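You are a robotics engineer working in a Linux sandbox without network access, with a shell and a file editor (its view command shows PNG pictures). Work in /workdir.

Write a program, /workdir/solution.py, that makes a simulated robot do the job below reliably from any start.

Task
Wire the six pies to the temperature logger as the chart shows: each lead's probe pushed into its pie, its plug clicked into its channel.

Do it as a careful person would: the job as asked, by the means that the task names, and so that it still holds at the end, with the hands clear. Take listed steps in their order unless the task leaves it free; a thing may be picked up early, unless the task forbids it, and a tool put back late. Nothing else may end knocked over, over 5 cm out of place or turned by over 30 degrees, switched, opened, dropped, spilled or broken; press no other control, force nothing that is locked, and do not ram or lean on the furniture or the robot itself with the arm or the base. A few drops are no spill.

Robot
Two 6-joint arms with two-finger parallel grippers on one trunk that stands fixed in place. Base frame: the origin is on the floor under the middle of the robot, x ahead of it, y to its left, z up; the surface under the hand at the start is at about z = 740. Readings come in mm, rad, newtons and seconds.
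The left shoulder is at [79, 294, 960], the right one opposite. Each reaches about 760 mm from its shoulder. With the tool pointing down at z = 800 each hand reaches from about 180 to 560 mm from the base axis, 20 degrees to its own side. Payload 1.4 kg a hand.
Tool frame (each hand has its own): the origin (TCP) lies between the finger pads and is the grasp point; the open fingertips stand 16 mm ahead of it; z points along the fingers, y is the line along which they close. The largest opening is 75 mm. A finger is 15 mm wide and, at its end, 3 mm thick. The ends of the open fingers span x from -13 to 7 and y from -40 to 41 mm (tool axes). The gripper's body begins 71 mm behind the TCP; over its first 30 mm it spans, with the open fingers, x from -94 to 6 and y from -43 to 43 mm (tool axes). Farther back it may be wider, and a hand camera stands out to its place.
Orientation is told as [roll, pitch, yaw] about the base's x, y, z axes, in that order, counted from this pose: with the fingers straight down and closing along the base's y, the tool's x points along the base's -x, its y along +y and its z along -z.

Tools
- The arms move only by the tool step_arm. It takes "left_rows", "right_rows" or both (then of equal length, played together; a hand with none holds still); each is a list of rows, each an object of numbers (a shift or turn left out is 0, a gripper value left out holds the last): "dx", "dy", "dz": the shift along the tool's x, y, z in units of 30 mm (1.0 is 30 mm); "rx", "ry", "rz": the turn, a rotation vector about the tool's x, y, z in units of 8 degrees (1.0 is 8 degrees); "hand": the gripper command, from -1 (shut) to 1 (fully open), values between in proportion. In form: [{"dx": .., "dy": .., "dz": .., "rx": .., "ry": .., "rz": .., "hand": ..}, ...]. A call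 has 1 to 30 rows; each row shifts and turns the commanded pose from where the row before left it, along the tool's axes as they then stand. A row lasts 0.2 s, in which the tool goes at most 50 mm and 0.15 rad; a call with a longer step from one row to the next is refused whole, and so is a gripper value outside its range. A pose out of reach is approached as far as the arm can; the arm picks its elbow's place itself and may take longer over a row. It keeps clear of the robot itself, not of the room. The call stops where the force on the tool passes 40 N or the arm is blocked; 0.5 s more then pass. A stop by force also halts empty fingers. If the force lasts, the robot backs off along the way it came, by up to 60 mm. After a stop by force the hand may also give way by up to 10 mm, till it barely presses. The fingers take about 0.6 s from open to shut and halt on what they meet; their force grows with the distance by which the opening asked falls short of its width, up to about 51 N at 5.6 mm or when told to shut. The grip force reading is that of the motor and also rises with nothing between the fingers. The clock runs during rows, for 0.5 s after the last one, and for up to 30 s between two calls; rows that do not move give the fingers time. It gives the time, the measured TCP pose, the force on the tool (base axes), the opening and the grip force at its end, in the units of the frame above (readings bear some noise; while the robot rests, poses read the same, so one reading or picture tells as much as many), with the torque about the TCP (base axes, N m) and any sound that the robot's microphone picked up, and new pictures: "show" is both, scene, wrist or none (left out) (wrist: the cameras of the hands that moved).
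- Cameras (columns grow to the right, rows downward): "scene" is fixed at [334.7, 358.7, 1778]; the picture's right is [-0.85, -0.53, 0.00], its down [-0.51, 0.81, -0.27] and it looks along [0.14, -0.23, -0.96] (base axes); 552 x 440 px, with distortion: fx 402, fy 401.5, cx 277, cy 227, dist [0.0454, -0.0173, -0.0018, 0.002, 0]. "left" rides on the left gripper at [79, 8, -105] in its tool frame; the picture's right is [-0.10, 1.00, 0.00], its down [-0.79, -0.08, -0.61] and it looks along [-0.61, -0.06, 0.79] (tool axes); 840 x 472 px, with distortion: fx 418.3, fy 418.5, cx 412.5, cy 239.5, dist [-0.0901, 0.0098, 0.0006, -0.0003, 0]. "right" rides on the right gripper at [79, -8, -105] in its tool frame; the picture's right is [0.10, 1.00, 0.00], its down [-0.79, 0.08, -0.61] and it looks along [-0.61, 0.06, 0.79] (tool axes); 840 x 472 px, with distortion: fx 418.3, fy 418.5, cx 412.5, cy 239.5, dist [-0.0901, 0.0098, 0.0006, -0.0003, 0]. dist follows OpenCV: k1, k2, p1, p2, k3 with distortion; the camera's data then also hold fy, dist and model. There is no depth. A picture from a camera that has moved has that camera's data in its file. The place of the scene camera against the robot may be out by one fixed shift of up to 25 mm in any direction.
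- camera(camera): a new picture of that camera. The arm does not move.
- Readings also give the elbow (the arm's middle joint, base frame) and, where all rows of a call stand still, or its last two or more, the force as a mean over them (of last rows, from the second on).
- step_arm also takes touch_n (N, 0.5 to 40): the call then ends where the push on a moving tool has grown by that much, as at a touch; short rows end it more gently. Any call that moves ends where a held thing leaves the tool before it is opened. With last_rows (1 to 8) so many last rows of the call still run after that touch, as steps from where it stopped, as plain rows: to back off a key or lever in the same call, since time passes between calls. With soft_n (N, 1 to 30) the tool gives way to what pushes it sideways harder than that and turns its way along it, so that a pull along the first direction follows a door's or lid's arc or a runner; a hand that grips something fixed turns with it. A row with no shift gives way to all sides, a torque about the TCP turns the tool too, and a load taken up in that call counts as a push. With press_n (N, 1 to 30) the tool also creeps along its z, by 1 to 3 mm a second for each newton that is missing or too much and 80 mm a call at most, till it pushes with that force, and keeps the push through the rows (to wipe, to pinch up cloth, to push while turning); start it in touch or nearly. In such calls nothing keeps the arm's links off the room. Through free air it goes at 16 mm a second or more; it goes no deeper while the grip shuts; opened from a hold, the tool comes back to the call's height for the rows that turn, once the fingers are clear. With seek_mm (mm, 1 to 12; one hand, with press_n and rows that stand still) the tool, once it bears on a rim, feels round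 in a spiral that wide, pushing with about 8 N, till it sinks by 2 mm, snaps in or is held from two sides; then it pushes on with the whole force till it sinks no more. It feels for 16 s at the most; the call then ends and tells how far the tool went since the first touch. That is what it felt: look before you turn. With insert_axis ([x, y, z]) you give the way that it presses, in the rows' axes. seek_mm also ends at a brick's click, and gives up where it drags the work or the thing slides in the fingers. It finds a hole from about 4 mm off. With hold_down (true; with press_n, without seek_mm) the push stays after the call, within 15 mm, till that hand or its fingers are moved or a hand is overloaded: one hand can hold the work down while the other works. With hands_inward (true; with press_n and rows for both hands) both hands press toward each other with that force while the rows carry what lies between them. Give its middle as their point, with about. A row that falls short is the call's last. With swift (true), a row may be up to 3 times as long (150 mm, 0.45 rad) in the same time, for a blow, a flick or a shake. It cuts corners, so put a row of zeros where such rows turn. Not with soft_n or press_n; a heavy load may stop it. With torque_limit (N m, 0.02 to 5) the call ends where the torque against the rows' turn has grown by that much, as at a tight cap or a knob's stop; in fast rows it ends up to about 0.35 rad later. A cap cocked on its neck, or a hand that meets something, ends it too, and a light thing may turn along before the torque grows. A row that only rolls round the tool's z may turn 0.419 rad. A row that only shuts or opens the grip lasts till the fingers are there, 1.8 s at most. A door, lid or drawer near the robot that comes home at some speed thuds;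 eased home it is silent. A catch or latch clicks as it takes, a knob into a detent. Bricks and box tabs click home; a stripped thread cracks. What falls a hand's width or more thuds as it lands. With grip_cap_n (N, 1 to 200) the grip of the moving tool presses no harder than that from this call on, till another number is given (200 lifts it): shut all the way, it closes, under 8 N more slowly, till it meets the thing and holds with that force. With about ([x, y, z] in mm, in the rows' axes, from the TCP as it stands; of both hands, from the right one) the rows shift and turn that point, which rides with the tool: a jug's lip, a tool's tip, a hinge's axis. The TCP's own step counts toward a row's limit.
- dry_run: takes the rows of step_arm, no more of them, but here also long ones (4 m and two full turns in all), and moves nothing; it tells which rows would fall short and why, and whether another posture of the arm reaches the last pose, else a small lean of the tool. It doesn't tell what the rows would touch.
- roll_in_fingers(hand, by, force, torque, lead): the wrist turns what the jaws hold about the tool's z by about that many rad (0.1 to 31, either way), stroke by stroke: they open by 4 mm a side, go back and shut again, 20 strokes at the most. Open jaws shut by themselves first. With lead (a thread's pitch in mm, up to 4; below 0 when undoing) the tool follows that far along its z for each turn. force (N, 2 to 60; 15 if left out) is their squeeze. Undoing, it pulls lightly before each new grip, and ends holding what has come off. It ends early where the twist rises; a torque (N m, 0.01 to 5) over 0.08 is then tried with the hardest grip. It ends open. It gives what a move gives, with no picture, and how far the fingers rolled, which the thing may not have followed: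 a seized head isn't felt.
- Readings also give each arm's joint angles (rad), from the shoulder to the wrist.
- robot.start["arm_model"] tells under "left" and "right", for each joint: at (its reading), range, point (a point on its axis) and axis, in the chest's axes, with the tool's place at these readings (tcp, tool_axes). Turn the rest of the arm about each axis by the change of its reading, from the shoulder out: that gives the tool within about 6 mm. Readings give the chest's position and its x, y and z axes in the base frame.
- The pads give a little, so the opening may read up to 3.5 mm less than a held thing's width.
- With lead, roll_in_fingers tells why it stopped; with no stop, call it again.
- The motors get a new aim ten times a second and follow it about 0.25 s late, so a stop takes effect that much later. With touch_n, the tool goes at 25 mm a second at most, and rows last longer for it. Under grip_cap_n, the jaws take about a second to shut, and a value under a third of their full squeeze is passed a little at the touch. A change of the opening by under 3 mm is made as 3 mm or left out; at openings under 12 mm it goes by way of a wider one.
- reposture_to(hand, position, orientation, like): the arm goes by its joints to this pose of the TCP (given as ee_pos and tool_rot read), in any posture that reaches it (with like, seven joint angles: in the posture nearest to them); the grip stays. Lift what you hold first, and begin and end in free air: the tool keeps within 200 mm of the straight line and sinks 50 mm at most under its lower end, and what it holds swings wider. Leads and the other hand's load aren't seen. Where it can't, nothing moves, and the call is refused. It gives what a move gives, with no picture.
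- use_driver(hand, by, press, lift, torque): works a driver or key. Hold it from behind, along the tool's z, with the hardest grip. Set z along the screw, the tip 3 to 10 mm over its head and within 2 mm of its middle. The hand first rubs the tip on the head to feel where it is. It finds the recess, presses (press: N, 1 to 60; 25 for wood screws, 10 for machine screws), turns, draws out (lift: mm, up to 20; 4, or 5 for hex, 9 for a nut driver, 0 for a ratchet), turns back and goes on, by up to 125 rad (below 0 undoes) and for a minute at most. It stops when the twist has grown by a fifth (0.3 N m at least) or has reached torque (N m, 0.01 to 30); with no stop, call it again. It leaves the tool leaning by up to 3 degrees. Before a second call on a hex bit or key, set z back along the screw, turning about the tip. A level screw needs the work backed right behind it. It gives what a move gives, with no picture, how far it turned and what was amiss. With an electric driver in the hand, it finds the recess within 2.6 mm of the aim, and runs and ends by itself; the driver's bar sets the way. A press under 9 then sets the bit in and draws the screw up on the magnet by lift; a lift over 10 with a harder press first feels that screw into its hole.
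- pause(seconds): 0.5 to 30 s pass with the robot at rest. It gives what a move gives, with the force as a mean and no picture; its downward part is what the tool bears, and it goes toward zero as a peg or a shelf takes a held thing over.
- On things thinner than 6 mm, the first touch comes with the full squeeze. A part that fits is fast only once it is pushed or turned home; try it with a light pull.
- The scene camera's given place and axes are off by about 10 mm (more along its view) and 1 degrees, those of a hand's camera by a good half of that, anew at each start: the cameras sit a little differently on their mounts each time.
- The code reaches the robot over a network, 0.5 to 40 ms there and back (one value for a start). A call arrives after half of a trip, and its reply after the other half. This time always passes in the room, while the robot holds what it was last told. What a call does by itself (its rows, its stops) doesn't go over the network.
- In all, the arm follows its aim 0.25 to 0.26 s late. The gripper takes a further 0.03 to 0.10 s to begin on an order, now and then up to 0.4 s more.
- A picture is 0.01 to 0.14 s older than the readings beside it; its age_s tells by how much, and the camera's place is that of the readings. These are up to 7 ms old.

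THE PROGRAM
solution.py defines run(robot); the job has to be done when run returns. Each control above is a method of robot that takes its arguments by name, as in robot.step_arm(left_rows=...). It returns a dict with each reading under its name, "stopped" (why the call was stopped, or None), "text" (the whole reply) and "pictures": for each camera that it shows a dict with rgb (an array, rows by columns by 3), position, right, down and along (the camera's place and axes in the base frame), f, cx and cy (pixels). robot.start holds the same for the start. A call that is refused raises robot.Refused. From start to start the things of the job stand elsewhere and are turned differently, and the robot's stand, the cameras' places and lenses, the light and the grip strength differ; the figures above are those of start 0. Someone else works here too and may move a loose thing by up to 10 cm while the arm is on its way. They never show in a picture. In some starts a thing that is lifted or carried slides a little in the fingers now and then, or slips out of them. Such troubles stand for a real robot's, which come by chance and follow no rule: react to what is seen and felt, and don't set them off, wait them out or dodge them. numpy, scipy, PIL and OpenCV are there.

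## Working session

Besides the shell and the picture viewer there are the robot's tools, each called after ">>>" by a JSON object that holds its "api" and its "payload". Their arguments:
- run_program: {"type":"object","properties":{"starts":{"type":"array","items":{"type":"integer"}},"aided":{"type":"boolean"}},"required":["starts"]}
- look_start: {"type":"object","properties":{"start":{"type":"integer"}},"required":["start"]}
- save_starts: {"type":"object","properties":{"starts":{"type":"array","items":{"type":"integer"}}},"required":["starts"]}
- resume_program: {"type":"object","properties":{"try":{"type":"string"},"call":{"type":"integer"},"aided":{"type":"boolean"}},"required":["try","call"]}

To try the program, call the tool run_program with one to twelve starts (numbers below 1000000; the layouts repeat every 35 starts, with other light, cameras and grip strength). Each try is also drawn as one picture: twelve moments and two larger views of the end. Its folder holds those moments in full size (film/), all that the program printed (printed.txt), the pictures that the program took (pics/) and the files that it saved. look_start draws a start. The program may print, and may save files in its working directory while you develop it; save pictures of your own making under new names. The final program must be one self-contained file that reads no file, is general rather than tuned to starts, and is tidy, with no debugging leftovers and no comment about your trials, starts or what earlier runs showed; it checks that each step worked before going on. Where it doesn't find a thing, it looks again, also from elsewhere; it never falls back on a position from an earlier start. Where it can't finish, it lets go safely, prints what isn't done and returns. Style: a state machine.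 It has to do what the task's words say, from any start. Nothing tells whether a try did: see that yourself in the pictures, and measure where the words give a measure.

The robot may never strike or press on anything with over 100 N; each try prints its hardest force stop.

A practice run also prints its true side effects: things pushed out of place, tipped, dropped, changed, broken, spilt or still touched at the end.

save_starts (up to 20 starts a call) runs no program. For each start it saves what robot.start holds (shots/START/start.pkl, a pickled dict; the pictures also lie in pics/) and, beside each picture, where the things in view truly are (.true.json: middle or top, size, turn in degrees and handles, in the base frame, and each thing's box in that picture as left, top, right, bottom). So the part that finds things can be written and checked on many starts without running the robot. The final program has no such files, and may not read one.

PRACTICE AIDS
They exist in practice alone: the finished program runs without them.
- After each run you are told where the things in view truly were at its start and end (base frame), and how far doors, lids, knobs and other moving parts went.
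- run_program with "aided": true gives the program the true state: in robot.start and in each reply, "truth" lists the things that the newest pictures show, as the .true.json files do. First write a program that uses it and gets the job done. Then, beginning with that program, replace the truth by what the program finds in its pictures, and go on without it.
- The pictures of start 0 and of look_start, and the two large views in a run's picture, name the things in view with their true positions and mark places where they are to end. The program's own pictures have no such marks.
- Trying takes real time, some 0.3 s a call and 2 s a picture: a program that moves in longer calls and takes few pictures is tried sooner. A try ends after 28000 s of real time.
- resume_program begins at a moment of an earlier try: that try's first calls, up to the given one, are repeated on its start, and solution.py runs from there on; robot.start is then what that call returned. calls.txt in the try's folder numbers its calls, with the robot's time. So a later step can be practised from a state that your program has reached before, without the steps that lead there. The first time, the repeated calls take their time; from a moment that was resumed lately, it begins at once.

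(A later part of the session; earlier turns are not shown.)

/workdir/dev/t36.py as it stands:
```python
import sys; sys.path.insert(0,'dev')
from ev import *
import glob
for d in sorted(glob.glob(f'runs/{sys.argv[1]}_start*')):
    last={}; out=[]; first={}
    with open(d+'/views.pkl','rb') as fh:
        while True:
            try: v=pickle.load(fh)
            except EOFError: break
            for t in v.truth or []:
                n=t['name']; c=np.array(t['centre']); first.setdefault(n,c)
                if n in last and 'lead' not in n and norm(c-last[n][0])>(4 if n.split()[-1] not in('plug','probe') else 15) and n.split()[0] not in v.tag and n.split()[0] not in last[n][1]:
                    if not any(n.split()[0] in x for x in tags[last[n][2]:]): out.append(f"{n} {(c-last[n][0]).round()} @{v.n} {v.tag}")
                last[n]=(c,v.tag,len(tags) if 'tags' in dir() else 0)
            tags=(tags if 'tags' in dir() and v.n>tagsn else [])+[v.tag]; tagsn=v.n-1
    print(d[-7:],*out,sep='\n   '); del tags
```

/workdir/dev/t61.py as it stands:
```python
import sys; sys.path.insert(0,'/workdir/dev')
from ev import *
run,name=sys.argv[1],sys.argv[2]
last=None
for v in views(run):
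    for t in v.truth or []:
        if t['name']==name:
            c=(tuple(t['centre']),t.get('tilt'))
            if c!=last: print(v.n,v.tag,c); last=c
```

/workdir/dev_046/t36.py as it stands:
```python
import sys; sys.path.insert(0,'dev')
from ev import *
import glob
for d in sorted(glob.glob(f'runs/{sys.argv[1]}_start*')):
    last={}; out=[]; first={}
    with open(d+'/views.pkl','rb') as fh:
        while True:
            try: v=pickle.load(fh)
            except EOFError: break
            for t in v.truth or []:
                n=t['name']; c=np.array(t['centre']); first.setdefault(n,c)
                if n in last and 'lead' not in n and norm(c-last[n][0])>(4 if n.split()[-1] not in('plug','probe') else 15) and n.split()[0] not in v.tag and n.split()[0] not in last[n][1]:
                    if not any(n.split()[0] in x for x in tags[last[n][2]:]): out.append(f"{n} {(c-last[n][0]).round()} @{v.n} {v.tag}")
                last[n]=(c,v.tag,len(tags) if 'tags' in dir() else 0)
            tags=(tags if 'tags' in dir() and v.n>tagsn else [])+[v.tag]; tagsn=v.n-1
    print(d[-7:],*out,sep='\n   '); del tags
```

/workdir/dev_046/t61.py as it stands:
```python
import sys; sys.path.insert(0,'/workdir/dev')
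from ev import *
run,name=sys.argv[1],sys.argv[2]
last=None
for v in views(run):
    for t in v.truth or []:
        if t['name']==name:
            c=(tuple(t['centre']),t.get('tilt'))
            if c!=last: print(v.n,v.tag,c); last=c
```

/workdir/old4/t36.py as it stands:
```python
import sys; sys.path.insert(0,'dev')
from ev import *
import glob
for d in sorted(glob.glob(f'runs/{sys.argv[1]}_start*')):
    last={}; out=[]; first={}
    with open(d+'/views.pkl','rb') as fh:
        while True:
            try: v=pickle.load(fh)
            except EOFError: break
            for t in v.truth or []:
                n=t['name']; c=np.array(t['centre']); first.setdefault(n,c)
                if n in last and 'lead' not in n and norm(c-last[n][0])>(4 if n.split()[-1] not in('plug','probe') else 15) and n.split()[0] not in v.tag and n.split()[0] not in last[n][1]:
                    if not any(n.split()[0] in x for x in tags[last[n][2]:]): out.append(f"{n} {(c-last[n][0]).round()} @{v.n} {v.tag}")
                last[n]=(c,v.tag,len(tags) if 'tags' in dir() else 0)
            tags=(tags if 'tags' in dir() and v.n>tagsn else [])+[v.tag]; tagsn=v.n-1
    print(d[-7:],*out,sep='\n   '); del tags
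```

```bash
cd /workdir && cat dev/p8_job.py; cat dev/p6_pivot.py
```

```text
# ---------------------------------------------------------------- the job

# The chart: each lead's colour, its pie and its channel.
CHART = {"blue": ("A", 5), "black": ("B", 2), "purple": ("C", 6), "red": ("D", 3), "green": ("E", 1), "white": ("F", 4)}
# The leads that are laid out on either side, from the tin outward. In this order none is drawn across another's ends.
LEADS = {"right": ("black", "white", "purple"), "left": ("green", "blue", "red")}
MIDDLE_SOCKETS = (8, 9)          # among the holes: channels 3 and 4


class Task:
    """One end to be put into its hole."""

    def __init__(self, arm, colour, kind):
        self.arm, self.colour, self.kind = arm, colour, kind
        pie, channel = CHART[colour]
        self.hole = "ABCDEF".index(pie) if kind == "probe" else 5 + channel
        self.partner = None                  # the lead's other end
        self.done = False
        self.failures = 0

    def __str__(self):
        return "the %s %s" % (self.colour, self.kind)


class Job:
    """The state machine. Each state is a method that returns the name of the next one."""

    TRIES = 4
    AFTER_TROUBLE = {"survey": "survey", "plan": "choose", "take_hooked": "lay_down", "unhook": "lay_down",
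                     "lay_down": "release", "release": "retreat", "recover": "retreat",
                     "retreat": "choose", "inspect": "finish", "finish": None}

    def __init__(self, robot):
        self.rig = Rig(robot)
        self.tasks = []
        self.state = "survey"
        self.surveys = 0
        self.task = self.arm = self.end = self.held = self.landing = self.hole = self.tip = self.obstacle = None
        self.hooked = None                   # a task whose lead is caught under the logger
        self.stances = []                    # those tried with the end that is held

    def run(self):
        while self.state:
            H.state(self)  # dev
            try:
                self.state = getattr(self, self.state)()
            except (Trouble, self.rig.robot.Refused) as trouble:
                print("%s: %s" % (self.state, trouble))
                H.log("TROUBLE", trouble)  # dev
                self.state = self.AFTER_TROUBLE.get(self.state, "recover")

    def survey(self):
        rig, self.surveys = self.rig, self.surveys + 1
        if self.surveys > 2:
            return "finish"
        survey(rig)
        across = np.r_[PIE_GRID[:, 1], SOCKET_ROW[:, 1]]
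        for colour in LEADS["right"] + LEADS["left"]:
            arm = rig.left if colour in LEADS["left"] else rig.right
            probe, plug = Task(arm, colour, "probe"), Task(arm, colour, "plug")
            probe.partner, plug.partner = plug, probe
            # The end whose hole is nearer to the lead's side goes first: it drags the other end least.
            self.tasks += sorted((probe, plug), key=lambda task: -arm.side * across[task.hole])
        return "plan"

    def find(self, task):
        """Look for a task's end on the table, first where its lead is laid out."""
        arm, last = task.arm, task.partner.hole in self.rig.standing
        out = min(230 + 75 * LEADS[arm.name].index(task.colour), 280 if last else 400)
        hint = np.array([380, self.rig.tin[1] + arm.side * out, AXIS_Z])
        return seek(self.rig, arm, task.colour, (task.kind,) if last else (task.kind, task.partner.kind), hint)

    def plan(self):
        """See whether the logger stands on the left lead that lies next to it."""
        task = next(task for task in self.tasks if task.arm is self.rig.left)
        self.arm = task.arm
        self.hooked = task if self.find(task).hooked else None
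        return "choose"

    def choose(self):
        waiting = [task for task in self.tasks if task.hole not in self.rig.standing and task.failures < self.TRIES]
        if not waiting:
            return "inspect"
        self.task = min(waiting, key=lambda task: task.failures // 2)
        if self.arm not in (None, self.task.arm):
            go_home(self.rig, self.arm)
        self.arm, self.held, self.stances, self.rig.snapped = self.task.arm, None, [], False
        return "seek"

    def seek(self):
        self.end = self.find(self.task)
        return "approach"

    def approach(self):
        rig, arm = self.rig, self.arm
        if grasps(rig, arm, self.end) or not in_the_way(rig, arm, self.end):
            self.end, *self.landing = approach(rig, arm, self.task.colour, self.end)
        self.obstacle = in_the_way(rig, arm, self.end)
        return "make_room" if self.obstacle else "pick"

    def make_room(self):
        push_aside(self.arm, self.obstacle, self.end)
        return "retreat"

    def pick(self):
        self.held = pick(self.arm, self.task.colour, self.end, *self.landing)
        return "lift"

    def lift(self):
        self.held = lift(self.arm, self.task.colour, self.held)
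        if self.held.grip[0] < -5 - 2 * self.task.failures:
            raise Trouble("%s sits too near the edge of the pads" % self.task)
        return "swing"

    def swing(self):
        rig, arm, task = self.rig, self.arm, self.task
        swings = plan_swing(rig, arm, self.held, task.hole)
        tether = rig.holes[task.partner.hole] + 42 * UP if task.partner.hole in rig.standing else None
        meet(rig, arm, self.held, tether)
        self.held = pivot(rig, arm, task.colour, self.held, *swings)
        part(rig, arm)
        self.held = in_hand(arm.look(), task.colour, self.held, (6, 3, 1, 0, 1), (4, 2.5, 2, .7, 2), trust=.5)
        return "hover"

    def hover(self):
        self.hole, stance = hover(self.rig, self.arm, self.held, self.task.hole, self.stances)
        self.stances.append(stance)
        self.tip = self.hole - 9 * UP        # where the end is looked for if it leaves the fingers
        return "enter"

    def enter(self):
        task, self.rig.snapped = self.task, False
        self.held, entered = enter(self.rig, self.arm, task.colour, self.held, task.hole, self.hole, self.stances[-1])
        if not entered and len(self.stances) == 3:
            raise Trouble("%s does not find its hole" % task)
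        return "push" if entered else "hover"

    def push(self):
        for _ in range(3):
            self.tip = tip_of(self.arm, self.held)
            if push_home(self.rig, self.arm, self.held, self.task.hole):
                return "take_hooked" if self.hooked and self.task.hole in MIDDLE_SOCKETS else "release"
            if not holding(self.arm):
                raise Trouble("%s has left the fingers" % self.task)
            loosen(self.arm)                 # this lets the end line up with its hole
            self.arm.stay(opening=0, grip_cap_n=FULL_GRIP)
        raise Trouble("%s does not snap in" % self.task)

    def take_hooked(self):
        """While one hand keeps hold of a plug in the logger, the other takes an end of the lead that is caught."""
        rig, task = self.rig, self.hooked
        if task.arm is self.arm:
            return "release"
        self.end, *landing = approach(rig, task.arm, task.colour, self.find(task))
        pick(task.arm, task.colour, self.end, *landing)
        return "unhook"

    def unhook(self):
        flat = self.arm.read_pose
        H.draw(self.arm.look(), [], "flat", sc=1)  # dev
        try:
            tip_logger(self.rig, self.arm, self.held, flat, range(3, 27))
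            H.draw(self.arm.look(), [], "tipped", sc=1)  # dev
            if not tow(self.hooked.arm, unit(self.end.axis * [1, 1, 0])):
                raise Trouble("the %s lead does not come out from under the logger" % self.hooked.colour)
        finally:
            H.draw(self.hooked.arm.look(), [], "towed", sc=1)  # dev
            tip_logger(self.rig, self.arm, self.held, flat, (10, 8, 6, 4, 2, 0, 0))
        return "lay_down"

    def lay_down(self):
        arm, self.hooked = self.hooked.arm, None
        arm.relax()
        if holding(arm):
            lower_to_table(arm, *arm.pose, (12, 18, 24, 30))
            arm.relax()
            arm.stay(2, opening=RELEASE_OPENING)
        rise(arm, OVER_ENDS)
        go_home(self.rig, arm)
        return "release"

    def regrip(self):
        task = self.task
        withdraw(self.arm)
        self.held = take_again(self.rig, self.arm, task.colour, self.held, task.hole, self.tip)
        return "push" if self.held else "retreat"

    def release(self):
        self.task.done, self.held = self.rig.snapped, None
        self.rig.standing.add(self.task.hole)
        withdraw(self.arm)
        rise(self.arm, OVER_LEADS)
        H.draw(self.arm.look(), [], "left", sc=1)  # dev
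        return "choose"

    def recover(self):
        """Lay down what the hand holds, or leave it where it is if it is fast in its hole."""
        rig, arm, task = self.rig, self.arm, self.task
        task.failures += 1
        H.draw(arm.look(), [], "trouble", sc=1)  # dev
        arm.relax()
        if abs(rig.other(arm).pose[0][1] - home_pose(rig.other(arm))[0][1]) > 40:
            part(rig, arm)
        if self.held is None or not holding(arm):
            return "regrip" if self.stances and task.failures < self.TRIES else "retreat"
        arm.stay(opening=0, grip_cap_n=FULL_GRIP)
        entered = norm(self.held.carried(*arm.pose).along(PIN_LENGTH[task.kind] / 2) - rig.holes[task.hole]) < 18
        if entered and (rig.snapped or not draw_out(arm)):
            arm.relax()
            return "release"
        rise(arm, OVER_ENDS)
        set_down(rig, arm, self.held, self.end.grip)
        return "retreat"

    def retreat(self):
        """Take both hands home, open, and see whether tin and logger are still in their places."""
        rig, arm = self.rig, self.arm
        arm.relax()
        arm.stay(2, opening=max(arm.width, RELEASE_OPENING))
        rise(arm, OVER_LEADS)
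        go_home(rig)
        look_over(rig)
        return "choose"

    def inspect(self):
        """See that no end has come out again."""
        go_home(self.rig)
        empty = look_over(self.rig)
        self.rig.standing -= empty
        for task in self.tasks:
            if task.hole in empty:
                task.done, task.failures = False, task.failures + 1
        return "choose" if empty else "finish"

    def finish(self):
        left = [str(task) for task in self.tasks if not task.done] if self.tasks else ["all of the wiring"]
        print("not done: " + ", ".join(left) if left else "all six pies are wired")
        go_home(self.rig)


def run(robot):
    robot = H.wrap(robot)  # dev
    Job(robot).run()


# ---------------------------------------------------------------- swinging an end in the fingers
#
# An end is picked up crosswise to the fingers, but it goes in upright. The other hand's
# fingertip swings it in a light grip; its swing is the angle from the fingers to its pin.

PUSHING_EDGE = np.array([6.0, 0, 5])     # the point of the shut fingers that bears on the pin
LEVER = 8.0                              # how far ahead of the body it bears
FACING = 50                              # the swing at which the pin lies flat on those fingers


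def swing_of(held):
    return np.degrees(np.arctan2(held.axis[..., 0], held.axis[..., 2]))


def swung(held, swing):
    axis = about_y(swing) @ UP
    return End(held.kind, held.grip + GRIP_TO_FRONT[held.kind] * axis, axis)


def pusher_pose(holder, meeting, held, swing, lead=0.0, back=0.0):
    """Pose of the other hand whose fingers hold the pin at a swing; lead is added along its push."""
    push, along = about_y(FACING) @ [-1, 0, 0], np.array([0.0, holder.side, 0])
    R = np.c_[push, np.cross(along, push), along]
    contact = swung(held, swing).front + about_y(swing) @ [PIN_RADIUS[held.kind] - lead, 0, LEVER]
    return meeting[0] + meeting[1] @ (contact - R @ (PUSHING_EDGE + [0, 0, back])), meeting[1] @ R


def plan_meeting(rig, holder, held, tether):
    """A pose of the holding hand, beside the tin, at which both arms have room and the lead stays slack."""
    pusher, s = rig.other(holder), holder.side
    options = np.array(list(itertools.product((-10, -50, 30), (190, 160, 130, 90), (35, 45, 25), (20, 10, 30))), float)
    dx, dy, yaw, tilt = options.T
    p = np.c_[rig.tin[0] + dx, rig.tin[1] + s * dy, np.full(len(dx), 935)]
    R = rot(np.radians(-20 * s) * about_z(-s * yaw)[..., 0]) @ leaning(-s * yaw, tilt)
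    room = holder.room(p, R)
    for swing, lead, back in ((120, 0, 80), (120, 0, 0), (25, 20, 0)):
        room = np.minimum(room, pusher.room(*pusher_pose(holder, (p, R), held, swing, lead, back)))
    cost = np.abs(options - options[0]) @ [3e-4, 4e-4, 6e-4, 6e-4] - np.minimum(room, .2)
    if tether is not None:
        cost += .003 * np.maximum(norm(p - tether) - 290, 0)
    best = cost.argmin()
    H.log("meeting", options[best], f"room {room[best]:.2f}")  # dev
    return p[best], R[best]


class SideSight(Sight):
    """A Sight of a held end against the room. Its pin counts more, as a black body hardly shows on the dark floor."""

    def __init__(self, view, colour):
        super().__init__(view, colour, back=13)
        if colour == "black":
            self.layers[..., 3] = 1

    def quality(self, end):
        outline, seen = super().quality(end)
        pin, axis = PIN_LENGTH[end.kind], end.axis[:, None]
        points = end.front[:, None] + np.r_[np.linspace(2, pin - 3, 8), -4.5, -3, pin + 2, pin + 4][:, None] * axis
        aside = 3 * unit(np.cross(points - self.view.pos, axis))
        left, middle, right = (self.view.sample(points + k * aside, self.logs)[0] for k in (-1, 0, 1))
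        ridge = np.clip(np.sum((middle - left) * (middle - right), -1), 0, np.minimum(norm(middle - left), norm(middle - right)) ** 2)
        return .75 * outline + ridge / (ridge + .1) @ np.repeat([1, -1], [8, 4]) / 32, seen


def from_the_side(view, colour, held, shift, swings, about):
    """The held end in a view whose pose is given in the holder's tool frame.

    It is sought within shift of its place, and swung by between two angles about a point so far ahead of its grip."""
    sight, swinging = SideSight(view, colour), near_held(swung(held, swing_of(held) + np.mean(swings)))

    def place(x):
        end = swinging(x)
        return End(end.kind, end.front - about * (end.axis - held.axis), end.axis)

    for reach in (shift, 2 * shift):
        x, quality = sight.search(place, (reach, reach, 0, int(np.ptp(swings)) // 4 + 1, 0))
        if quality > .45:
            break
    return sight.refine(place, x, np.array([20, 20, .5, 50, .3]))


def watch(holder, colour, held, shift, swings, about=0.0):
    """The held end as the other hand's camera sees it."""
    view = holder.rig.other(holder).look()
    p, R = holder.pose
    view.pos, view.R = (view.pos - p) @ R, R.T @ view.R
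    found = from_the_side(view, colour, held, shift, swings, about)
    H.log("watch", found.grip, f"swing {swing_of(found):.1f} q{found.quality:.2f} seen{found.seen:.2f} w{holder.width}")  # dev
    H.draw(view, [found], "watch", 90, 1)  # dev
    if found.quality < .3 or not holding(holder):
        raise Trouble("the held %s %s is not seen from the side" % (colour, held.kind))
    return found


def loosen(arm):
    for _ in range(3):
        arm.stay(opening=0, grip_cap_n=LIGHT_GRIP)
        if arm.squeeze < 13:
            return
        arm.stay(2, opening=0, grip_cap_n=FULL_GRIP)
    raise Trouble("the grip does not loosen")


def meet(rig, holder, held, tether):
    """Bring the held end and the other hand's shut fingers near each other."""
    pusher = rig.other(holder)
    meeting = plan_meeting(rig, holder, held, tether)
    p, R = holder.pose
    raised = nearest_in_reach(holder, np.r_[p[:2], max(p[2], 890)], R, meeting)
    waiting = pusher_pose(holder, meeting, held, 120, back=130)
    rig.drive({holder: holder.path([raised, meeting], step=24),
               pusher: pusher.path([nearest_in_reach(pusher, *waiting, pusher_pose(holder, meeting, held, 120))])}, 0)


def pivot(rig, holder, colour, held, least, wanted, most):
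    """Swing the held end toward wanted, till it is under most; the end in the tool frame."""
    pusher, meeting = rig.other(holder), holder.pose
    swing = swing_of(held)
    pose = lambda end, swing, lead=0, back=0: pusher_pose(holder, meeting, end, swing, lead, back)
    pusher.move(pose(held, swing + 30, back=50), pose(held, swing + 30), step=25)
    seen = first = watch(holder, colour, held, 9, (-28, 14), about=GRIP_TO_FRONT[held.kind])
    swing, lead = swing_of(seen), 8.0
    for _ in range(3):
        pusher.nudge(*pose(first, swing + 8))
        loosen(holder)
        for _ in range(8):
            aim = max(wanted, swing - 35, least + .35 * (swing - least))
            pusher.nudge(*pose(first, aim, lead), free=False)
            seen = watch(holder, colour, seen, 5, (aim - swing - 25, 10))
            swing = swing_of(seen)
            lever = ((pusher.pose[0] + pusher.pose[1] @ PUSHING_EDGE - holder.pose[0]) @ holder.pose[1] - seen.front) @ seen.axis  # dev
            H.log(f"aim {aim:.0f} lead {lead:.1f} lever {lever:.1f} slid", seen.grip - first.grip, pusher.force, holder.squeeze)  # dev
            if swing < min(wanted + 5, most):
                break
            lead = min(lead + np.clip(.6 * np.radians(swing - aim) * GRIP_TO_FRONT[held.kind], -7, 6), 26)
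        holder.stay(opening=0, grip_cap_n=FULL_GRIP)
        pusher.nudge(*pose(first, swing + 25), free=False)
        seen = watch(holder, colour, seen, 5, (-12, 16))
        swing = swing_of(seen)
        if swing < most + 1.5:
            break
    slid = (seen.grip - first.grip) * [1, 0, .5]
    return swung(End(held.kind, held.front + slid, held.axis), swing)


def part(rig, holder):
    """Take the other hand away from the held end and home."""
    pusher = rig.other(holder)
    p, R = pusher.pose
    pusher.move(nearest_in_reach(pusher, p - 70 * R[:, 2] + 15 * UP, R, home_pose(pusher)), home_pose(pusher))
```

```bash
cd /workdir && cat dev/ev.py dev/pic.py dev/harness.py | head -150; ls runs | tail -16
```

```text
import sys,time,pickle,glob,json; sys.path.insert(0,'dev')
from core import *
import harness as H
np.set_printoptions(precision=1,suppress=True,linewidth=200)
def views(run):
    out=[]; fh=open(f'runs/{run}/views.pkl','rb')
    files={f:np.array(json.load(open(f))['position']) for f in glob.glob(f'runs/{run}/pics/*t.json')}
    used=set()
    while 1:
        try: v=pickle.load(fh)
        except EOFError: break
        c=[f for f in sorted(files) if f.endswith(v.arm+'.json') and f not in used and norm(files[f]-v.read_pose[0])<.2]
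        if not c: continue
        used.add(c[0]); v.file=c[0][:-4]+'png'; out.append(v)
    return out
def load(v): v.rgb=cv2.imread(v.file)[...,::-1].copy(); return v
def truths(vs):
    T={}
    for v in vs:
        for t in v.truth or []:
            if t['name'].endswith(('plug','probe')):
                c,k=t['name'].split(); ax=-about_z(t['yaw']+90)[:,0]
                if ax[0]>0: ax=-ax
                T.setdefault((c,k),End(k,np.array(t['centre'])+ax*(11 if k=='plug' else 6),ax))
    return T
class FakeRig(Rig):
    def __init__(s,v): s.tin,s.logger=v.tin,v.logger
def one(run):
    vs=views(run); T=truths(vs); rows=[]
    for v in vs:
        if v.tag not in('over','close','hover') and not(run.startswith('012') and v.n in(65,67,69,71)and v.tin is not None and v.width>20): continue
        load(v); furn=[placed(box_corners(lo,hi),pose,0) for pose,lo,hi in FakeRig(v).boxes()[:3]]
        for c in COL[v.arm]:
            if (c,'plug') not in T or (c,'probe') not in T: continue
            s=Sight(v,c,furn+own_hand(v)); mid=(T[c,'plug'].middle+T[c,'probe'].middle)/2
            es=lying_ends(s,('plug','probe'),(380,mid[1]),(210,220))
            for k in('plug','probe'):
                t=T[c,k]; pts=t.along(np.linspace(-45,PIN_LENGTH[k]+8,9))[None]+np.array([[[0,14,0]],[[0,-14,0]]])
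                sh,se=v.sample(pts,s.shown); vis=(sh*se).mean()
                near=[e for e in es if norm(e.middle-t.middle)<27 and all(norm(e.middle-t.middle)<=norm(e.middle-T[c,j].middle)+14 for j in('plug','probe'))]
                e=min(near,key=lambda e:(e.kind!=k,-e.score)) if near else None
                if e is not None: e.used=True
                st='miss' if e is None else 'ok' if e.kind==k and e.axis@t.axis>.9 else 'flip' if e.kind==k else 'kind'
                rows.append((run,v.n,v.tag,c,k,st,vis,e,v))
            for e in es:
                if not hasattr(e,'used'): rows.append((run,v.n,v.tag,c,e.kind,'false',1,e,v))
    return rows
COL={'left':('green','blue','red'),'right':('black','white')}
if __name__=='__main__':
    from multiprocessing import Pool
    if len(sys.argv)>1: COL={'left':(),'right':('black','white')}
    rows=sum(Pool(2).map(one,[r.split('/')[-1] for r in sorted(glob.glob('runs/013*'))+['runs/012_start0']]),[])
    from collections import Counter
    for c in('green','blue','red','black','white'):
        r=[x for x in rows if x[3]==c and x[6]>.95]
        if r: print(c,dict(Counter((x[5],bool(x[7] and x[7].sure)) for x in r)),'ok score pct',np.percentile([x[7].score for x in r if x[5]=='ok'],[0,5,50]).round(2).tolist(),'q',np.percentile([x[7].quality for x in r if x[5]=='ok'],[0,5,50]).round(2).tolist())
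    bad=[x for x in rows if x[5]!='ok' and (x[6]>.95 and x[5]=='miss' or x[7] and x[7].sure)]
    ims=[]
    for x in bad[:36]:
        e=x[7] or truths(views(x[0]))[x[3],x[4]]
        im=H.draw(x[8],[e],None,55,2); cv2.putText(im,f'{x[0][-1]}.{x[1]} {x[3]} {x[4]} {x[5]}',(2,14),0,.5,(255,255,255),1)
        if x[7]: cv2.putText(im,f's{e.score:.2f} q{e.quality:.2f} f{e.filled:.2f} l{e.lead:.2f}',(2,212),0,.42,(255,255,255),1)
        ims.append(im)
    print(len(bad))
    while len(ims)%6: ims.append(ims[0]*0)
    if ims: cv2.imwrite('tmp/m.png',np.vstack([np.hstack(ims[i:i+6]) for i in range(0,len(ims),6)]))
# python3 dev/pic.py cols scale run:n run:n ...   (nearest view at or after call n)
import sys; sys.path.insert(0,'dev')
from ev import *
cols,sc=int(sys.argv[1]),float(sys.argv[2]); ims=[]; V={}
for a in sys.argv[3:]:
    run,ns=a.split(':'); run=run.replace('_','_start')
    V.setdefault(run,views(run))
    for n in ns.split(','):
        v=next(v for v in V[run] if v.n>=int(n)); im=cv2.resize(H.draw(load(v),[],None,None,1),None,fx=sc,fy=sc,interpolation=cv2.INTER_AREA)
        cv2.putText(im,f'{run[9:]} {v.n} {v.tag}',(3,13),0,.45,(0,255,255),1); ims.append(im)
while len(ims)%cols: ims.append(ims[0]*0)
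cv2.imwrite('tmp/m.png',np.vstack([np.hstack(ims[i:i+cols]) for i in range(0,len(ims),cols)]))
# development only: logging proxy + checkpoints
import pickle, time, glob, os, json
import numpy as np
np.set_printoptions(precision=1,suppress=True,linewidth=200)
class Proxy:
    def __init__(s,robot):
        s.__dict__['r']=robot; s.start=robot.start; s.Refused=robot.Refused; s.n=0; s.t=robot.start['t']; s.last=robot.start; s.truth={}; s.npic=0
        s.note(robot.start)
    def note(s,o):
        for t in o.get('truth',[]): s.truth[t['name']]=t
    def __getstate__(s): return dict(n=s.n,t=s.t,truth=s.truth,npic=s.npic)
    def __setstate__(s,d): s.__dict__.update(d)
    def __getattr__(s,name):
        if name.startswith('_') or name=='r': raise AttributeError(name)
        def f(**k):
            o=getattr(s.r,name)(**k); s.n+=1; s.note(o)
            if 't' in o: s.t=o['t']; s.last=o
            with open('trace.txt','a') as fh:
                extra=[l for l in o['text'].split('\n') if not l.startswith(('left_','right_','chest','t:'))]
                kk={a:(len(b) if a.endswith('rows') else b) for a,b in k.items()}
                hs=[h for h in('left','right') if h+'_rows' in k and h+'_ee_pos' in o]
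                print(s.n,s.t,name,kk,*[f"{o[h+'_ee_pos']} F{o[h+'_force']} w{o[h+'_width']} g{o[h+'_gripper_force']}" for h in hs],*extra if name!='camera' else [],file=fh)
            return o
        return f
ROBOT=None
def log(*a):
    with open('log.txt','a') as fh: print(f'[{ROBOT.n} {ROBOT.t:.0f}]',*a,file=fh)
def wrap(robot):
    global ROBOT; ROBOT=Proxy(robot); return ROBOT
def save(obj,tag):
    os.makedirs('ck',exist_ok=True)
    for a in getattr(obj,'rig',obj).arms:
        for v in a.sightings: v.rgb=np.zeros((1,1,3),np.uint8)
    pickle.dump(obj,open(f'ck/{ROBOT.n}_{tag}.pkl','wb')); log('checkpoint',tag)
def load(path,robot):
    global ROBOT
    obj=pickle.load(open(glob.glob('/workdir/runs/'+path)[0],'rb'))
    p=obj.robot if hasattr(obj,'robot') else obj.rig.robot
    p.__dict__['r']=robot; p.start=robot.start; p.Refused=robot.Refused; p.last=robot.start; ROBOT=p
    return obj
def draw(view,ends,name=None,crop=None,sc=2,pts=()):
    import cv2, core
    im=(255*(view.rgb[...,::-1]/255.)**.7).astype(np.uint8)
    im=cv2.resize(im,None,fx=sc,fy=sc,interpolation=cv2.INTER_CUBIC)
    P=lambda p:tuple(np.round((view.project(p)+.5)*sc*8-4).astype(int).tolist())
    for e,col in zip(ends,[(0,255,255),(255,0,255),(255,255,0),(0,0,255)]*3):
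        L=core.BODY_LENGTH[e.kind]
        for s,t in [(0,5.5),(0,-5.5),(-L,5.5),(-L,-5.5),(-L/2,5.5),(-L/2,-5.5),(0,0),(core.PIN_LENGTH[e.kind],0)]:
            cv2.circle(im,P(e.strip(view,np.array(float(s)),np.array(float(t)))),12,col,-1,cv2.LINE_AA,3)
    for p in pts: cv2.circle(im,P(p),12,(0,255,0),-1,cv2.LINE_AA,3)
    if crop:
        c=(view.project(ends[0].front if len(ends) else pts[0])*sc).astype(int); h=crop*sc
        im=cv2.copyMakeBorder(im,h,h,h,h,0); c=np.clip(c,0,np.array(view.rgb.shape[1::-1])*sc); im=im[c[1]:c[1]+2*h,c[0]:c[0]+2*h]
    if name: os.makedirs('dbg',exist_ok=True); cv2.imwrite(f'dbg/{ROBOT.n:04d}_{name}.png',im)
    return im

def seen(view):
    import copy
    v=copy.copy(view); del v.rgb; v.arm=view.arm.name; v.mount=view.arm.camera_mount; v.n=ROBOT.n; v.tag=TAG
    v.truth=ROBOT.last.get('truth'); v.tin,v.logger=view.arm.rig.tin,view.arm.rig.logger
    with open('views.pkl','ab') as fh: pickle.dump(v,fh)
TAG=''
def truth_end(colour,kind):
    t=ROBOT.truth.get(f'{colour} {kind}')
    return t and (t['centre'],t.get('yaw',0)+90,t.get('tilt'))

def record(name,item):
    with open(name+'.pkl','ab') as fh: pickle.dump((ROBOT.n,item),fh)
def records(path):
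    with open(path,'rb') as fh:
        while True:
            try: yield pickle.load(fh)
051_start493
052_start497
053_start530
053_start533
054_start525
054_start528
054_start531
054_start532
054_start536
054_start538
054_start544
054_start547
054_start553
054_start556
054_start557
054_start592
```

```bash
cd /workdir && grep -n "TROUBLE\|STATE\|state" runs/054_start553/log.txt | tail -50 | cut -c1-170
```

```text
677:[812 757] STATE blue_plug_seek cpu48
683:[822 764] STATE blue_plug_approach cpu50 [328.0, 193.0, 746.0] 90
687:[825 766] STATE blue_plug_pick cpu50
705:[838 777] TROUBLE the fingers did not close on the blue plug alone
706:[838 777] STATE blue_plug_recover cpu51 [327.0, 179.0, 746.0] 90
707:[840 778] STATE blue_plug_retreat cpu51
711:[849 790] STATE choose cpu52 [327.0, 180.0, 746.0] 90
712:[849 790] STATE blue_plug_seek cpu52
721:[861 802] STATE blue_plug_approach cpu59 [327.0, 180.0, 746.0] 90
726:[864 806] STATE blue_plug_pick cpu60
730:[866 808] TROUBLE something is in the left hand's way
731:[866 808] STATE blue_plug_recover cpu60 [327.0, 180.0, 746.0] 90
733:[869 810] STATE blue_plug_retreat cpu60
737:[878 822] STATE choose cpu61 [327.0, 180.0, 746.0] 90
738:[878 822] STATE red_probe_seek cpu61
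745:[882 827] STATE red_probe_approach cpu62 [417.0, 474.0, 746.0] 90
749:[885 829] STATE red_probe_pick cpu62
758:[893 835] STATE red_probe_lift cpu62
760:[895 836] STATE red_probe_swing cpu63
777:[911 856] STATE red_probe_hover cpu64
780:[914 858] STATE red_probe_enter cpu64
796:[935 878] STATE red_probe_push cpu64
804:[950 887] STATE red_probe_release cpu64
805:[955 892] STATE choose cpu64 [286.0, 133.0, 798.0] 1
806:[955 892] STATE red_plug_seek cpu64
809:[959 898] STATE red_plug_approach cpu65 [385.0, 336.0, 746.0] 90
813:[962 900] STATE red_plug_pick cpu65
822:[970 906] STATE red_plug_lift cpu65
824:[972 908] STATE red_plug_swing cpu66
841:[988 928] STATE red_plug_hover cpu67
844:[991 931] STATE red_plug_enter cpu67
862:[1012 950] STATE red_plug_push cpu67
868:[1023 957] STATE red_plug_release cpu67
869:[1028 962] STATE choose cpu67 [460.0, 81.0, 807.0] 0
870:[1028 962] STATE blue_plug_seek cpu67
881:[1040 975] STATE blue_plug_approach cpu74 [281.0, 180.0, 749.0] 74
886:[1043 978] STATE blue_plug_pick cpu75
890:[1045 981] TROUBLE stopped in row 2 (left hand): the force on the tool passed its limit at 49 N (the readings are from after the stop); the commanded pose is now the 
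891:[1045 981] STATE blue_plug_recover cpu75 [281.0, 180.0, 749.0] 74
893:[1048 983] STATE blue_plug_retreat cpu75
897:[1057 995] STATE choose cpu75 [281.0, 180.0, 749.0] 74
898:[1057 995] STATE blue_plug_seek cpu75
905:[1069 1006] STATE blue_plug_approach cpu82 [281.0, 180.0, 749.0] 74
910:[1072 1010] STATE blue_plug_pick cpu82
914:[1074 1012] TROUBLE stopped in row 1 (left hand): the force on the tool passed its limit at 56 N (the readings are from after the stop); the commanded pose is now the
915:[1074 1012] STATE blue_plug_recover cpu82 [281.0, 180.0, 749.0] 74
917:[1077 1014] STATE blue_plug_retreat cpu82
921:[1086 1026] STATE choose cpu83 [281.0, 180.0, 749.0] 74
922:[1086 1026] STATE blue_plug_inspect cpu83
927:[1092 1033] STATE blue_plug_finish cpu84
```

```bash
cd /workdir && sed -n '677,737p;870,915p' runs/054_start553/log.txt | cut -c1-200; python3 dev/pic.py 3 0.6 054_553:822,825,828,837,839,864,867,1043,1046
```

```text
[812 757] STATE blue_plug_seek cpu48
[814 758] ends blue
[816 759] ends blue
[818 761] ends blue
[820 762] ends blue | plug [315.8 198.9 745.9] 2 q0.75 s0.96 l0.36 f1.00 True
[822 764] ends blue | plug [313.4 199.6 746.4] 1 q0.81 s1.02 l0.48 f1.00 True
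[822 764] STATE blue_plug_approach cpu50 [328.0, 193.0, 746.0] 90
[822 764] grasp plan [ 0. 21.] gap -1 room 0.34 cost 51
[822 764] grasp plan [ 0. 21.] gap -1 room 0.34 cost 51
[825 766] refit [-0.5  1.6 -0.5] 1.3 q0.90 seen1.00
[825 766] STATE blue_plug_pick cpu50
[825 766] landing [7.5 7.5] [4.5 4.5]
[827 768] level q0.43 pitched 6 q0.45
[827 768] refit [-0.1 -3.5  0. ] 6.1 q0.43 seen0.96
[828 769] nudge left asked 5.2 left [-1.3  0.5 -0.5] F [1.1 0.6 0. ]
[829 770] nudge left asked 6.5 left [-1.5  1.6 -5. ] F [-1.6 -0.2  3.4]
[830 771] nudge left asked 10.7 left [-1.  -0.2 -9.2] F [-2.   3.1  9.9]
[831 771] refit [-0.9 -2.8  3.1] 5.4 q0.44 seen0.96
[831 771] at table [ 2.2 -0.2  3.8] table 743.1 lifted 0.0
[832 772] nudge left asked 3.0 left [-3.3  0.  -0. ] F [ 1.1 -0.6  2.9]
[833 773] nudge left asked 9.3 left [-2.3 -2.6 -6.9] F [-0.6  5.5  9.5]
[834 773] refit [-2.1 -3.1  0.8] -1.3 q0.66 seen0.82
[834 773] at table [ 5.1 -3.8  5. ] table 743.8 lifted 0.0
[835 774] nudge left asked 6.2 left [-4.3 -4.3 -0.4] F [-0.9  2.6  2.2]
[836 776] nudge left asked 13.3 left [-2.8 -6.7 -6.3] F [-0.9  6.6  9.4]
[837 776] refit [0.1 1.1 0.2] -2.6 q0.73 seen0.80
[837 776] at table [ 2.8 -3.5  4.7] table 744.1 lifted 0.0
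[838 777] gripped 0.0
[838 777] TROUBLE the fingers did not close on the blue plug alone
[838 777] STATE blue_plug_recover cpu51 [327.0, 179.0, 746.0] 90
[840 778] STATE blue_plug_retreat cpu51
[846 786] match tin [-0.1  3.   0. ] 0.71 here 0.69
[848 788] match logger [ 4.8 -2.5  0. ] 0.55 here 0.37
[849 790] empty set()
[849 790] STATE choose cpu52 [327.0, 180.0, 746.0] 90
[849 790] STATE blue_plug_seek cpu52
[851 791] ends blue
[853 792] ends blue
[855 794] ends blue
[857 795] ends blue
[859 796] underneath 2 0.24530411
[859 796] underneath 44 1.0
[859 796] ends blue | plug [312.7 187.1 749.3] 5 q0.81 s0.86 l0.23 f1.00 True | plug [426.6 137.1 747.9] -68 q0.47 s0.56 l0.02 f0.93 False
[861 802] ends blue | plug [311.6 187.9 749.7] 4 q0.63 s0.76 l0.22 f1.00 True
[861 802] STATE blue_plug_approach cpu59 [327.0, 180.0, 746.0] 90
[861 802] grasp plan [8. 0.] gap -14 room 0.24 cost 100
[861 802] grasp plan [8. 0.] gap -14 room 0.24 cost 100
[864 806] level q0.44 pitched 25 q0.45
[864 806] refit [ 0.9  0.3 -3.8] -3.8 q0.44 seen1.00
[864 806] STATE blue_plug_pick cpu60
[864 806] landing [ 7.5 18.5] [ 4.5 13.5]
[865 807] RESYNC left None [-14.1  -4.   19.8] ['t: 807.3', 'stops so far: 1, the hardest at 40 N']
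[866 808] RESYNC left None [-15.1  -2.1  14.9] ['t: 808.0', 'stops so far: 1, the hardest at 40 N']
[866 808] TROUBLE something is in the left hand's way
[866 808] STATE blue_plug_recover cpu60 [327.0, 180.0, 746.0] 90
[869 810] in step left [ 0.2 -2.4  6.7]
[869 810] STATE blue_plug_retreat cpu60
[875 818] match tin [-0.1  4.5  0. ] 0.71 here 0.67
[877 820] match logger [ 3.3 -2.7  0. ] 0.57 here 0.50
[878 822] empty set()
[878 822] STATE choose cpu61 [327.0, 180.0, 746.0] 90
[1028 962] STATE blue_plug_seek cpu67
[1030 964] ends blue
[1032 966] ends blue
[1034 967] ends blue
[1036 968] ends blue
[1038 970] underneath -9 0.23480603
[1038 970] underneath -76 1.0
[1038 970] ends blue | plug [266.9 184.3 749. ] 8 q0.76 s1.08 l0.70 f1.00 True | plug [343.7 181.2 753.4] 156 q0.44 s0.63 l0.45 f0.94 False
[1040 975] underneath -11 0.2134319
[1040 975] underneath 29 0.997414
[1040 975] ends blue | plug [264.5 184.2 749.3] 9 q0.75 s0.93 l0.56 f1.00 True | plug [332.  183.6 753.1] -4 q0.39 s0.54 l0.32 f0.81 False
[1040 975] STATE blue_plug_approach cpu74 [281.0, 180.0, 749.0] 74
[1040 975] grasp plan [0. 0.] gap -15 room 0.11 cost 101
[1040 975] grasp plan [0. 0.] gap -15 room 0.11 cost 101
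[1043 978] level q0.44 pitched 36 q0.45
[1043 978] refit [ 2.7  3.  -3.4] 14.3 q0.44 seen1.00
[1043 978] STATE blue_plug_pick cpu75
[1043 978] landing [ 7.5 18.5] [ 4.5 13.5]
[1044 980] RESYNC left None [-14.5  -8.5  33.9] ['t: 980.0', 'stops so far: 1, the hardest at 40 N']
[1045 981] RESYNC left stopped in row 2 (left hand): the force on the tool passed its limit at 49 N (the readings are from after the stop); the commanded pose is now the measured one [-20.5 -11.2  39.
[1045 981] TROUBLE stopped in row 2 (left hand): the force on the tool passed its limit at 49 N (the readings are from after the stop); the commanded pose is now the measured one
[1045 981] STATE blue_plug_recover cpu75 [281.0, 180.0, 749.0] 74
[1048 983] in step left [ 1.  -0.6  0.2]
[1048 983] STATE blue_plug_retreat cpu75
[1054 991] match tin [1.4 3.  0. ] 0.70 here 0.68
[1056 992] match logger [ 5. -4.  0.] 0.52 here 0.38
[1057 995] empty set()
[1057 995] STATE choose cpu75 [281.0, 180.0, 749.0] 74
[1057 995] STATE blue_plug_seek cpu75
[1059 996] ends blue
[1061 997] ends blue
[1063 999] ends blue
[1065 1000] ends blue
[1067 1001] ends blue | plug [267.6 184.4 748.7] 7 q0.78 s1.10 l0.71 f1.00 True
[1069 1006] ends blue | plug [263.8 183.5 747.8] 4 q0.76 s0.94 l0.57 f1.00 True
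[1069 1006] STATE blue_plug_approach cpu82 [281.0, 180.0, 749.0] 74
[1069 1006] grasp plan [0. 0.] gap -15 room 0.11 cost 101
[1069 1006] grasp plan [0. 0.] gap -15 room 0.11 cost 101
[1072 1010] level q0.44 pitched 35 q0.38
[1072 1010] refit [ 3.8  4.  -1.9] 10.2 q0.44 seen1.00
[1072 1010] STATE blue_plug_pick cpu82
[1072 1010] landing [ 7.5 18.5] [ 4.5 13.5]
[1073 1011] RESYNC left None [-14.3 -10.3  33.7] ['t: 1011.4', 'stops so far: 2, the hardest at 49 N']
[1074 1012] RESYNC left stopped in row 1 (left hand): the force on the tool passed its limit at 56 N (the readings are from after the stop); the commanded pose is now the measured one [-21.2 -12.8  40
[1074 1012] TROUBLE stopped in row 1 (left hand): the force on the tool passed its limit at 56 N (the readings are from after the stop); the commanded pose is now the measured one
[1074 1012] STATE blue_plug_recover cpu82 [281.0, 180.0, 749.0] 74
```

View /workdir/tmp/m.png

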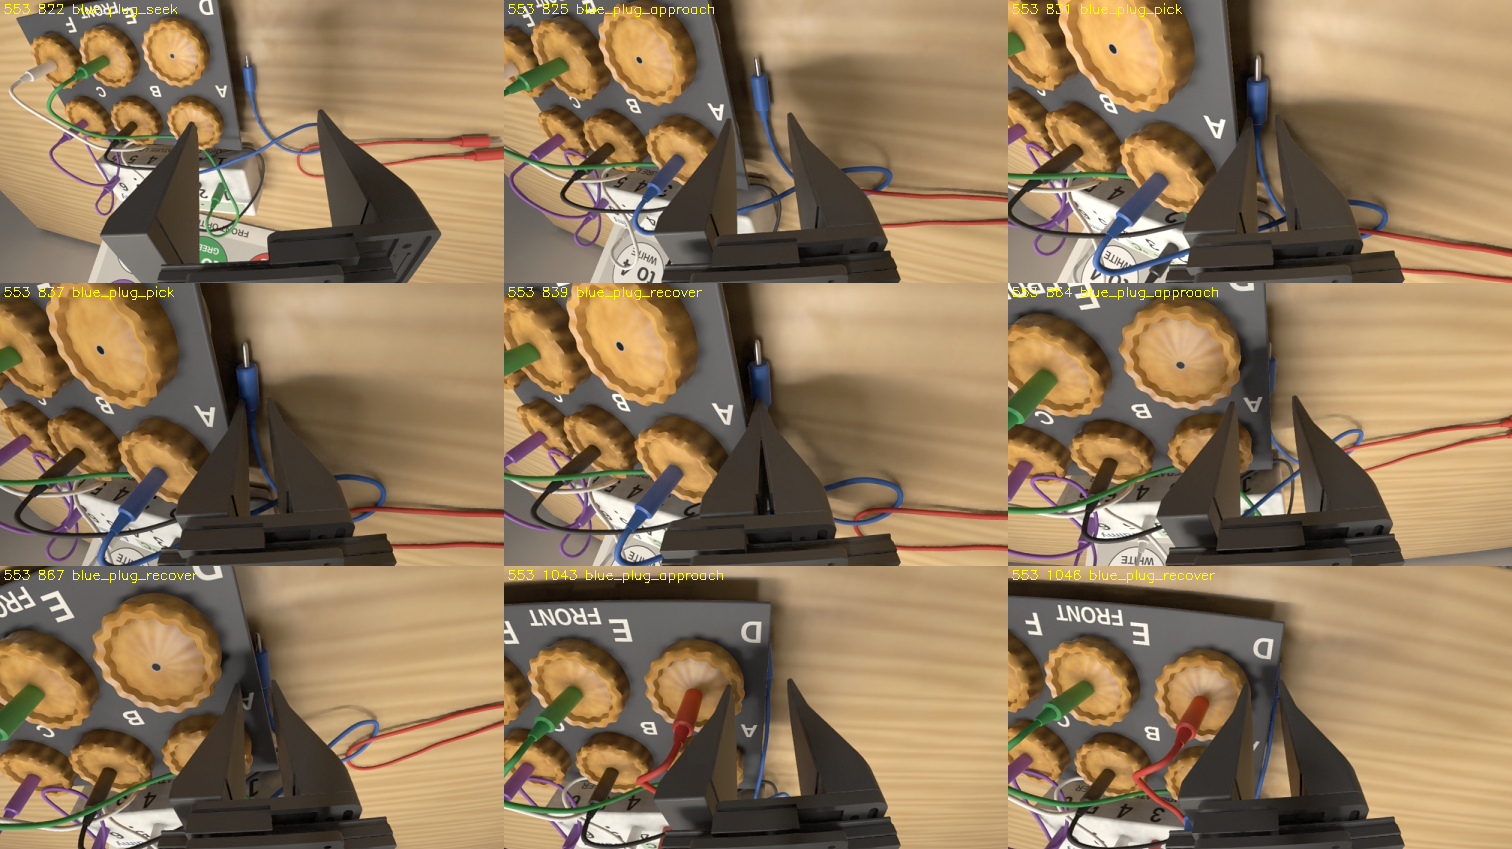

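```bash
cd /workdir && grep -n "push aside\|MOVED\|make_room\|TROUBLE\|match" runs/054_start553/log.txt | head -40 | cut -c1-170; python3 dev/t36.py 054 2>&1 | tail -30; cat runs/054_start553/printed.txt | tail -5
```

```text
664:[788 731] STATE blue_plug_make_room cpu47
666:[792 737] push aside 0.0 -0.9 of 33 [  0.  -13.1   0.2] [-0.1 -0.3 -0.3]
667:[794 738] push aside 1.5 1.4 of 33 [ -0.1 -15.4   0. ] [-2.5  3.5 -0.5]
668:[796 740] push aside 3.0 2.6 of 33 [  0.4 -16.6  -0.1] [-0.6  7.4  3.8]
669:[798 741] push aside 4.5 13.7 of 33 [  1.5 -27.7   0.3] [-1.   5.4  0. ]
670:[800 742] push aside 6.0 23.4 of 33 [  0.3 -37.4   0.5] [-1.5  5.2 -1.8]
671:[802 743] push aside 7.5 30.5 of 33 [  0.7 -44.5   1.2] [-0.5  6.9 -1.7]
673:[809 753] match tin [-0.1  6.   0. ] 0.71 here 0.62
674:[811 755] match logger [ 5. -4.  0.] 0.56 here 0.37
705:[838 777] TROUBLE the fingers did not close on the blue plug alone
708:[846 786] match tin [-0.1  3.   0. ] 0.71 here 0.69
709:[848 788] match logger [ 4.8 -2.5  0. ] 0.55 here 0.37
730:[866 808] TROUBLE something is in the left hand's way
734:[875 818] match tin [-0.1  4.5  0. ] 0.71 here 0.67
735:[877 820] match logger [ 3.3 -2.7  0. ] 0.57 here 0.50
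890:[1045 981] TROUBLE stopped in row 2 (left hand): the force on the tool passed its limit at 49 N (the readings are from after the stop); the commanded pose is now the 
894:[1054 991] match tin [1.4 3.  0. ] 0.70 here 0.68
895:[1056 992] match logger [ 5. -4.  0.] 0.52 here 0.38
914:[1074 1012] TROUBLE stopped in row 1 (left hand): the force on the tool passed its limit at 56 N (the readings are from after the stop); the commanded pose is now the
918:[1083 1022] match tin [-0.1  4.5  0. ] 0.70 here 0.66
919:[1085 1024] match logger [ 5. -4.  0.] 0.52 here 0.38
923:[1089 1029] match tin [-0.1  4.5  0. ] 0.70 here 0.66
924:[1091 1030] match logger [ 6.6 -5.3  0. ] 0.50 here 0.25
925:[1091 1030] MOVED logger [ 6.7 -4.8  0. ] [4]
   green plug [ 1. -3. 15.] @401 white_plug_unhook
   green probe [-20.  21.   0.] @422 white_plug_unhook
   green plug [-73.  49.  -2.] @422 white_plug_unhook
   temperature logger [-6.  0. -1.] @891 blue_plug_enter
tart547
tart553
   red plug [-17.  -9.  -5.] @704 blue_probe_swing
   red plug [  5. -22.   1.] @722 blue_probe_hover
   green probe [  2. -26.   0.] @809 blue_plug_retreat
   black probe [  1. -26.   0.] @809 blue_plug_retreat
   white probe [  2. -26.   0.] @809 blue_plug_retreat
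   purple probe [  2. -25.   0.] @820 blue_plug_seek
   pie tin [  2. -27.   0.] @887 red_probe_pick
   blue plug [-13.  -8.   0.] @898 red_probe_swing
   blue plug [-47.  -1.   1.] @914 red_probe_hover
tart556
   green probe [-43.  29.   0.] @413 white_plug_unhook
   green plug [-81.  41.  -1.] @413 white_plug_unhook
tart557
   red plug [ -1. -16.   2.] @712 blue_probe_swing
   red probe [ 36. -41.   1.] @730 blue_probe_hover
   red plug [ 23. -18.  -3.] @730 blue_probe_hover
   red probe [  29. -119.    0.] @818 blue_plug_hover
   red plug [ 25. -82.  -1.] @818 blue_plug_hover
tart592
   red plug [ -2. -18.   2.] @689 blue_probe_swing
   red probe [ 33. -34.   1.] @707 blue_probe_hover
   red plug [20. -8. -3.] @707 blue_probe_hover
   red probe [  34. -126.    0.] @791 blue_plug_hover
   red plug [  33. -107.   -1.] @791 blue_plug_hover
pick: the fingers did not close on the blue plug alone
pick: something is in the left hand's way
pick: stopped in row 2 (left hand): the force on the tool passed its limit at 49 N (the readings are from after the stop); the commanded pose is now the measured one
pick: stopped in row 1 (left hand): the force on the tool passed its limit at 56 N (the readings are from after the stop); the commanded pose is now the measured one
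not done: the blue plug
```

```bash
cd /workdir && grep -c "make_room" runs/05[0-4]*/log.txt runs/04[06]*/log.txt | grep -v ":0"; python3 dev/t61.py 054_start553 "blue plug" | head -30;  python3 dev/t61.py 054_start553 "green probe" | head -12; python3 dev/t61.py 054_start553 "green plug" | head -12
```

```text
runs/054_start531/log.txt:1
runs/054_start553/log.txt:1
runs/046_start497/log.txt:2
runs/046_start512/log.txt:1
runs/046_start522/log.txt:2
3 survey ((425.0, 356.0, 746.0), 90)
697 blue_probe_pick ((425.0, 354.0, 746.0), 90)
701 blue_probe_lift ((423.0, 354.0, 749.0), 76)
704 blue_probe_swing ((327.0, 195.0, 746.0), 90)
722 blue_probe_hover ((329.0, 191.0, 746.0), 90)
724 blue_probe_enter ((329.0, 190.0, 746.0), 90)
728 blue_probe_enter ((328.0, 190.0, 746.0), 90)
733 blue_probe_enter ((328.0, 191.0, 746.0), 90)
765 blue_probe_release ((328.0, 192.0, 746.0), 90)
809 blue_plug_retreat ((328.0, 193.0, 746.0), 90)
827 blue_plug_pick ((327.0, 184.0, 746.0), 90)
831 blue_plug_pick ((327.0, 182.0, 746.0), 90)
837 blue_plug_pick ((327.0, 183.0, 746.0), 90)
839 blue_plug_recover ((327.0, 179.0, 746.0), 90)
846 blue_plug_retreat ((327.0, 180.0, 746.0), 90)
895 red_probe_lift ((327.0, 179.0, 746.0), 90)
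898 red_probe_swing ((314.0, 171.0, 746.0), 90)
902 red_probe_swing ((314.0, 172.0, 746.0), 90)
914 red_probe_hover ((267.0, 171.0, 747.0), 83)
955 red_probe_release ((267.0, 171.0, 747.0), 84)
972 red_plug_lift ((267.0, 170.0, 748.0), 81)
975 red_plug_swing ((274.0, 173.0, 749.0), 73)
983 red_plug_swing ((274.0, 172.0, 749.0), 74)
991 red_plug_hover ((283.0, 179.0, 749.0), 73)
993 red_plug_enter ((283.0, 179.0, 749.0), 72)
1002 red_plug_enter ((281.0, 180.0, 749.0), 73)
1028 red_plug_release ((281.0, 180.0, 749.0), 74)
3 survey ((291.0, 334.0, 746.0), 90)
546 green_plug_lift ((291.0, 335.0, 746.0), 90)
549 green_plug_swing ((288.0, 347.0, 746.0), 90)
553 green_plug_swing ((289.0, 349.0, 746.0), 90)
565 green_plug_hover ((303.0, 343.0, 746.0), 90)
567 green_plug_enter ((304.0, 344.0, 746.0), 90)
571 green_plug_enter ((305.0, 345.0, 746.0), 90)
606 green_plug_release ((305.0, 346.0, 746.0), 90)
626 green_probe_lift ((301.0, 348.0, 831.0), 91)
629 green_probe_swing ((303.0, 276.0, 915.0), 72)
633 green_probe_swing ((309.0, 269.0, 906.0), 41)
635 green_probe_swing ((314.0, 265.0, 903.0), 28)
3 survey ((311.0, 301.0, 746.0), 90)
546 green_plug_lift ((305.0, 302.0, 832.0), 90)
549 green_plug_swing ((312.0, 271.0, 919.0), 71)
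553 green_plug_swing ((315.0, 268.0, 915.0), 41)
555 green_plug_swing ((318.0, 265.0, 913.0), 27)
557 green_plug_swing ((320.0, 263.0, 912.0), 21)
560 green_plug_swing ((320.0, 263.0, 913.0), 21)
562 green_plug_swing ((320.0, 263.0, 912.0), 21)
565 green_plug_hover ((452.0, 153.0, 850.0), 4)
567 green_plug_enter ((454.0, 153.0, 833.0), 4)
571 green_plug_enter ((461.0, 153.0, 821.0), 4)
576 green_plug_enter ((454.0, 154.0, 818.0), 4)
```

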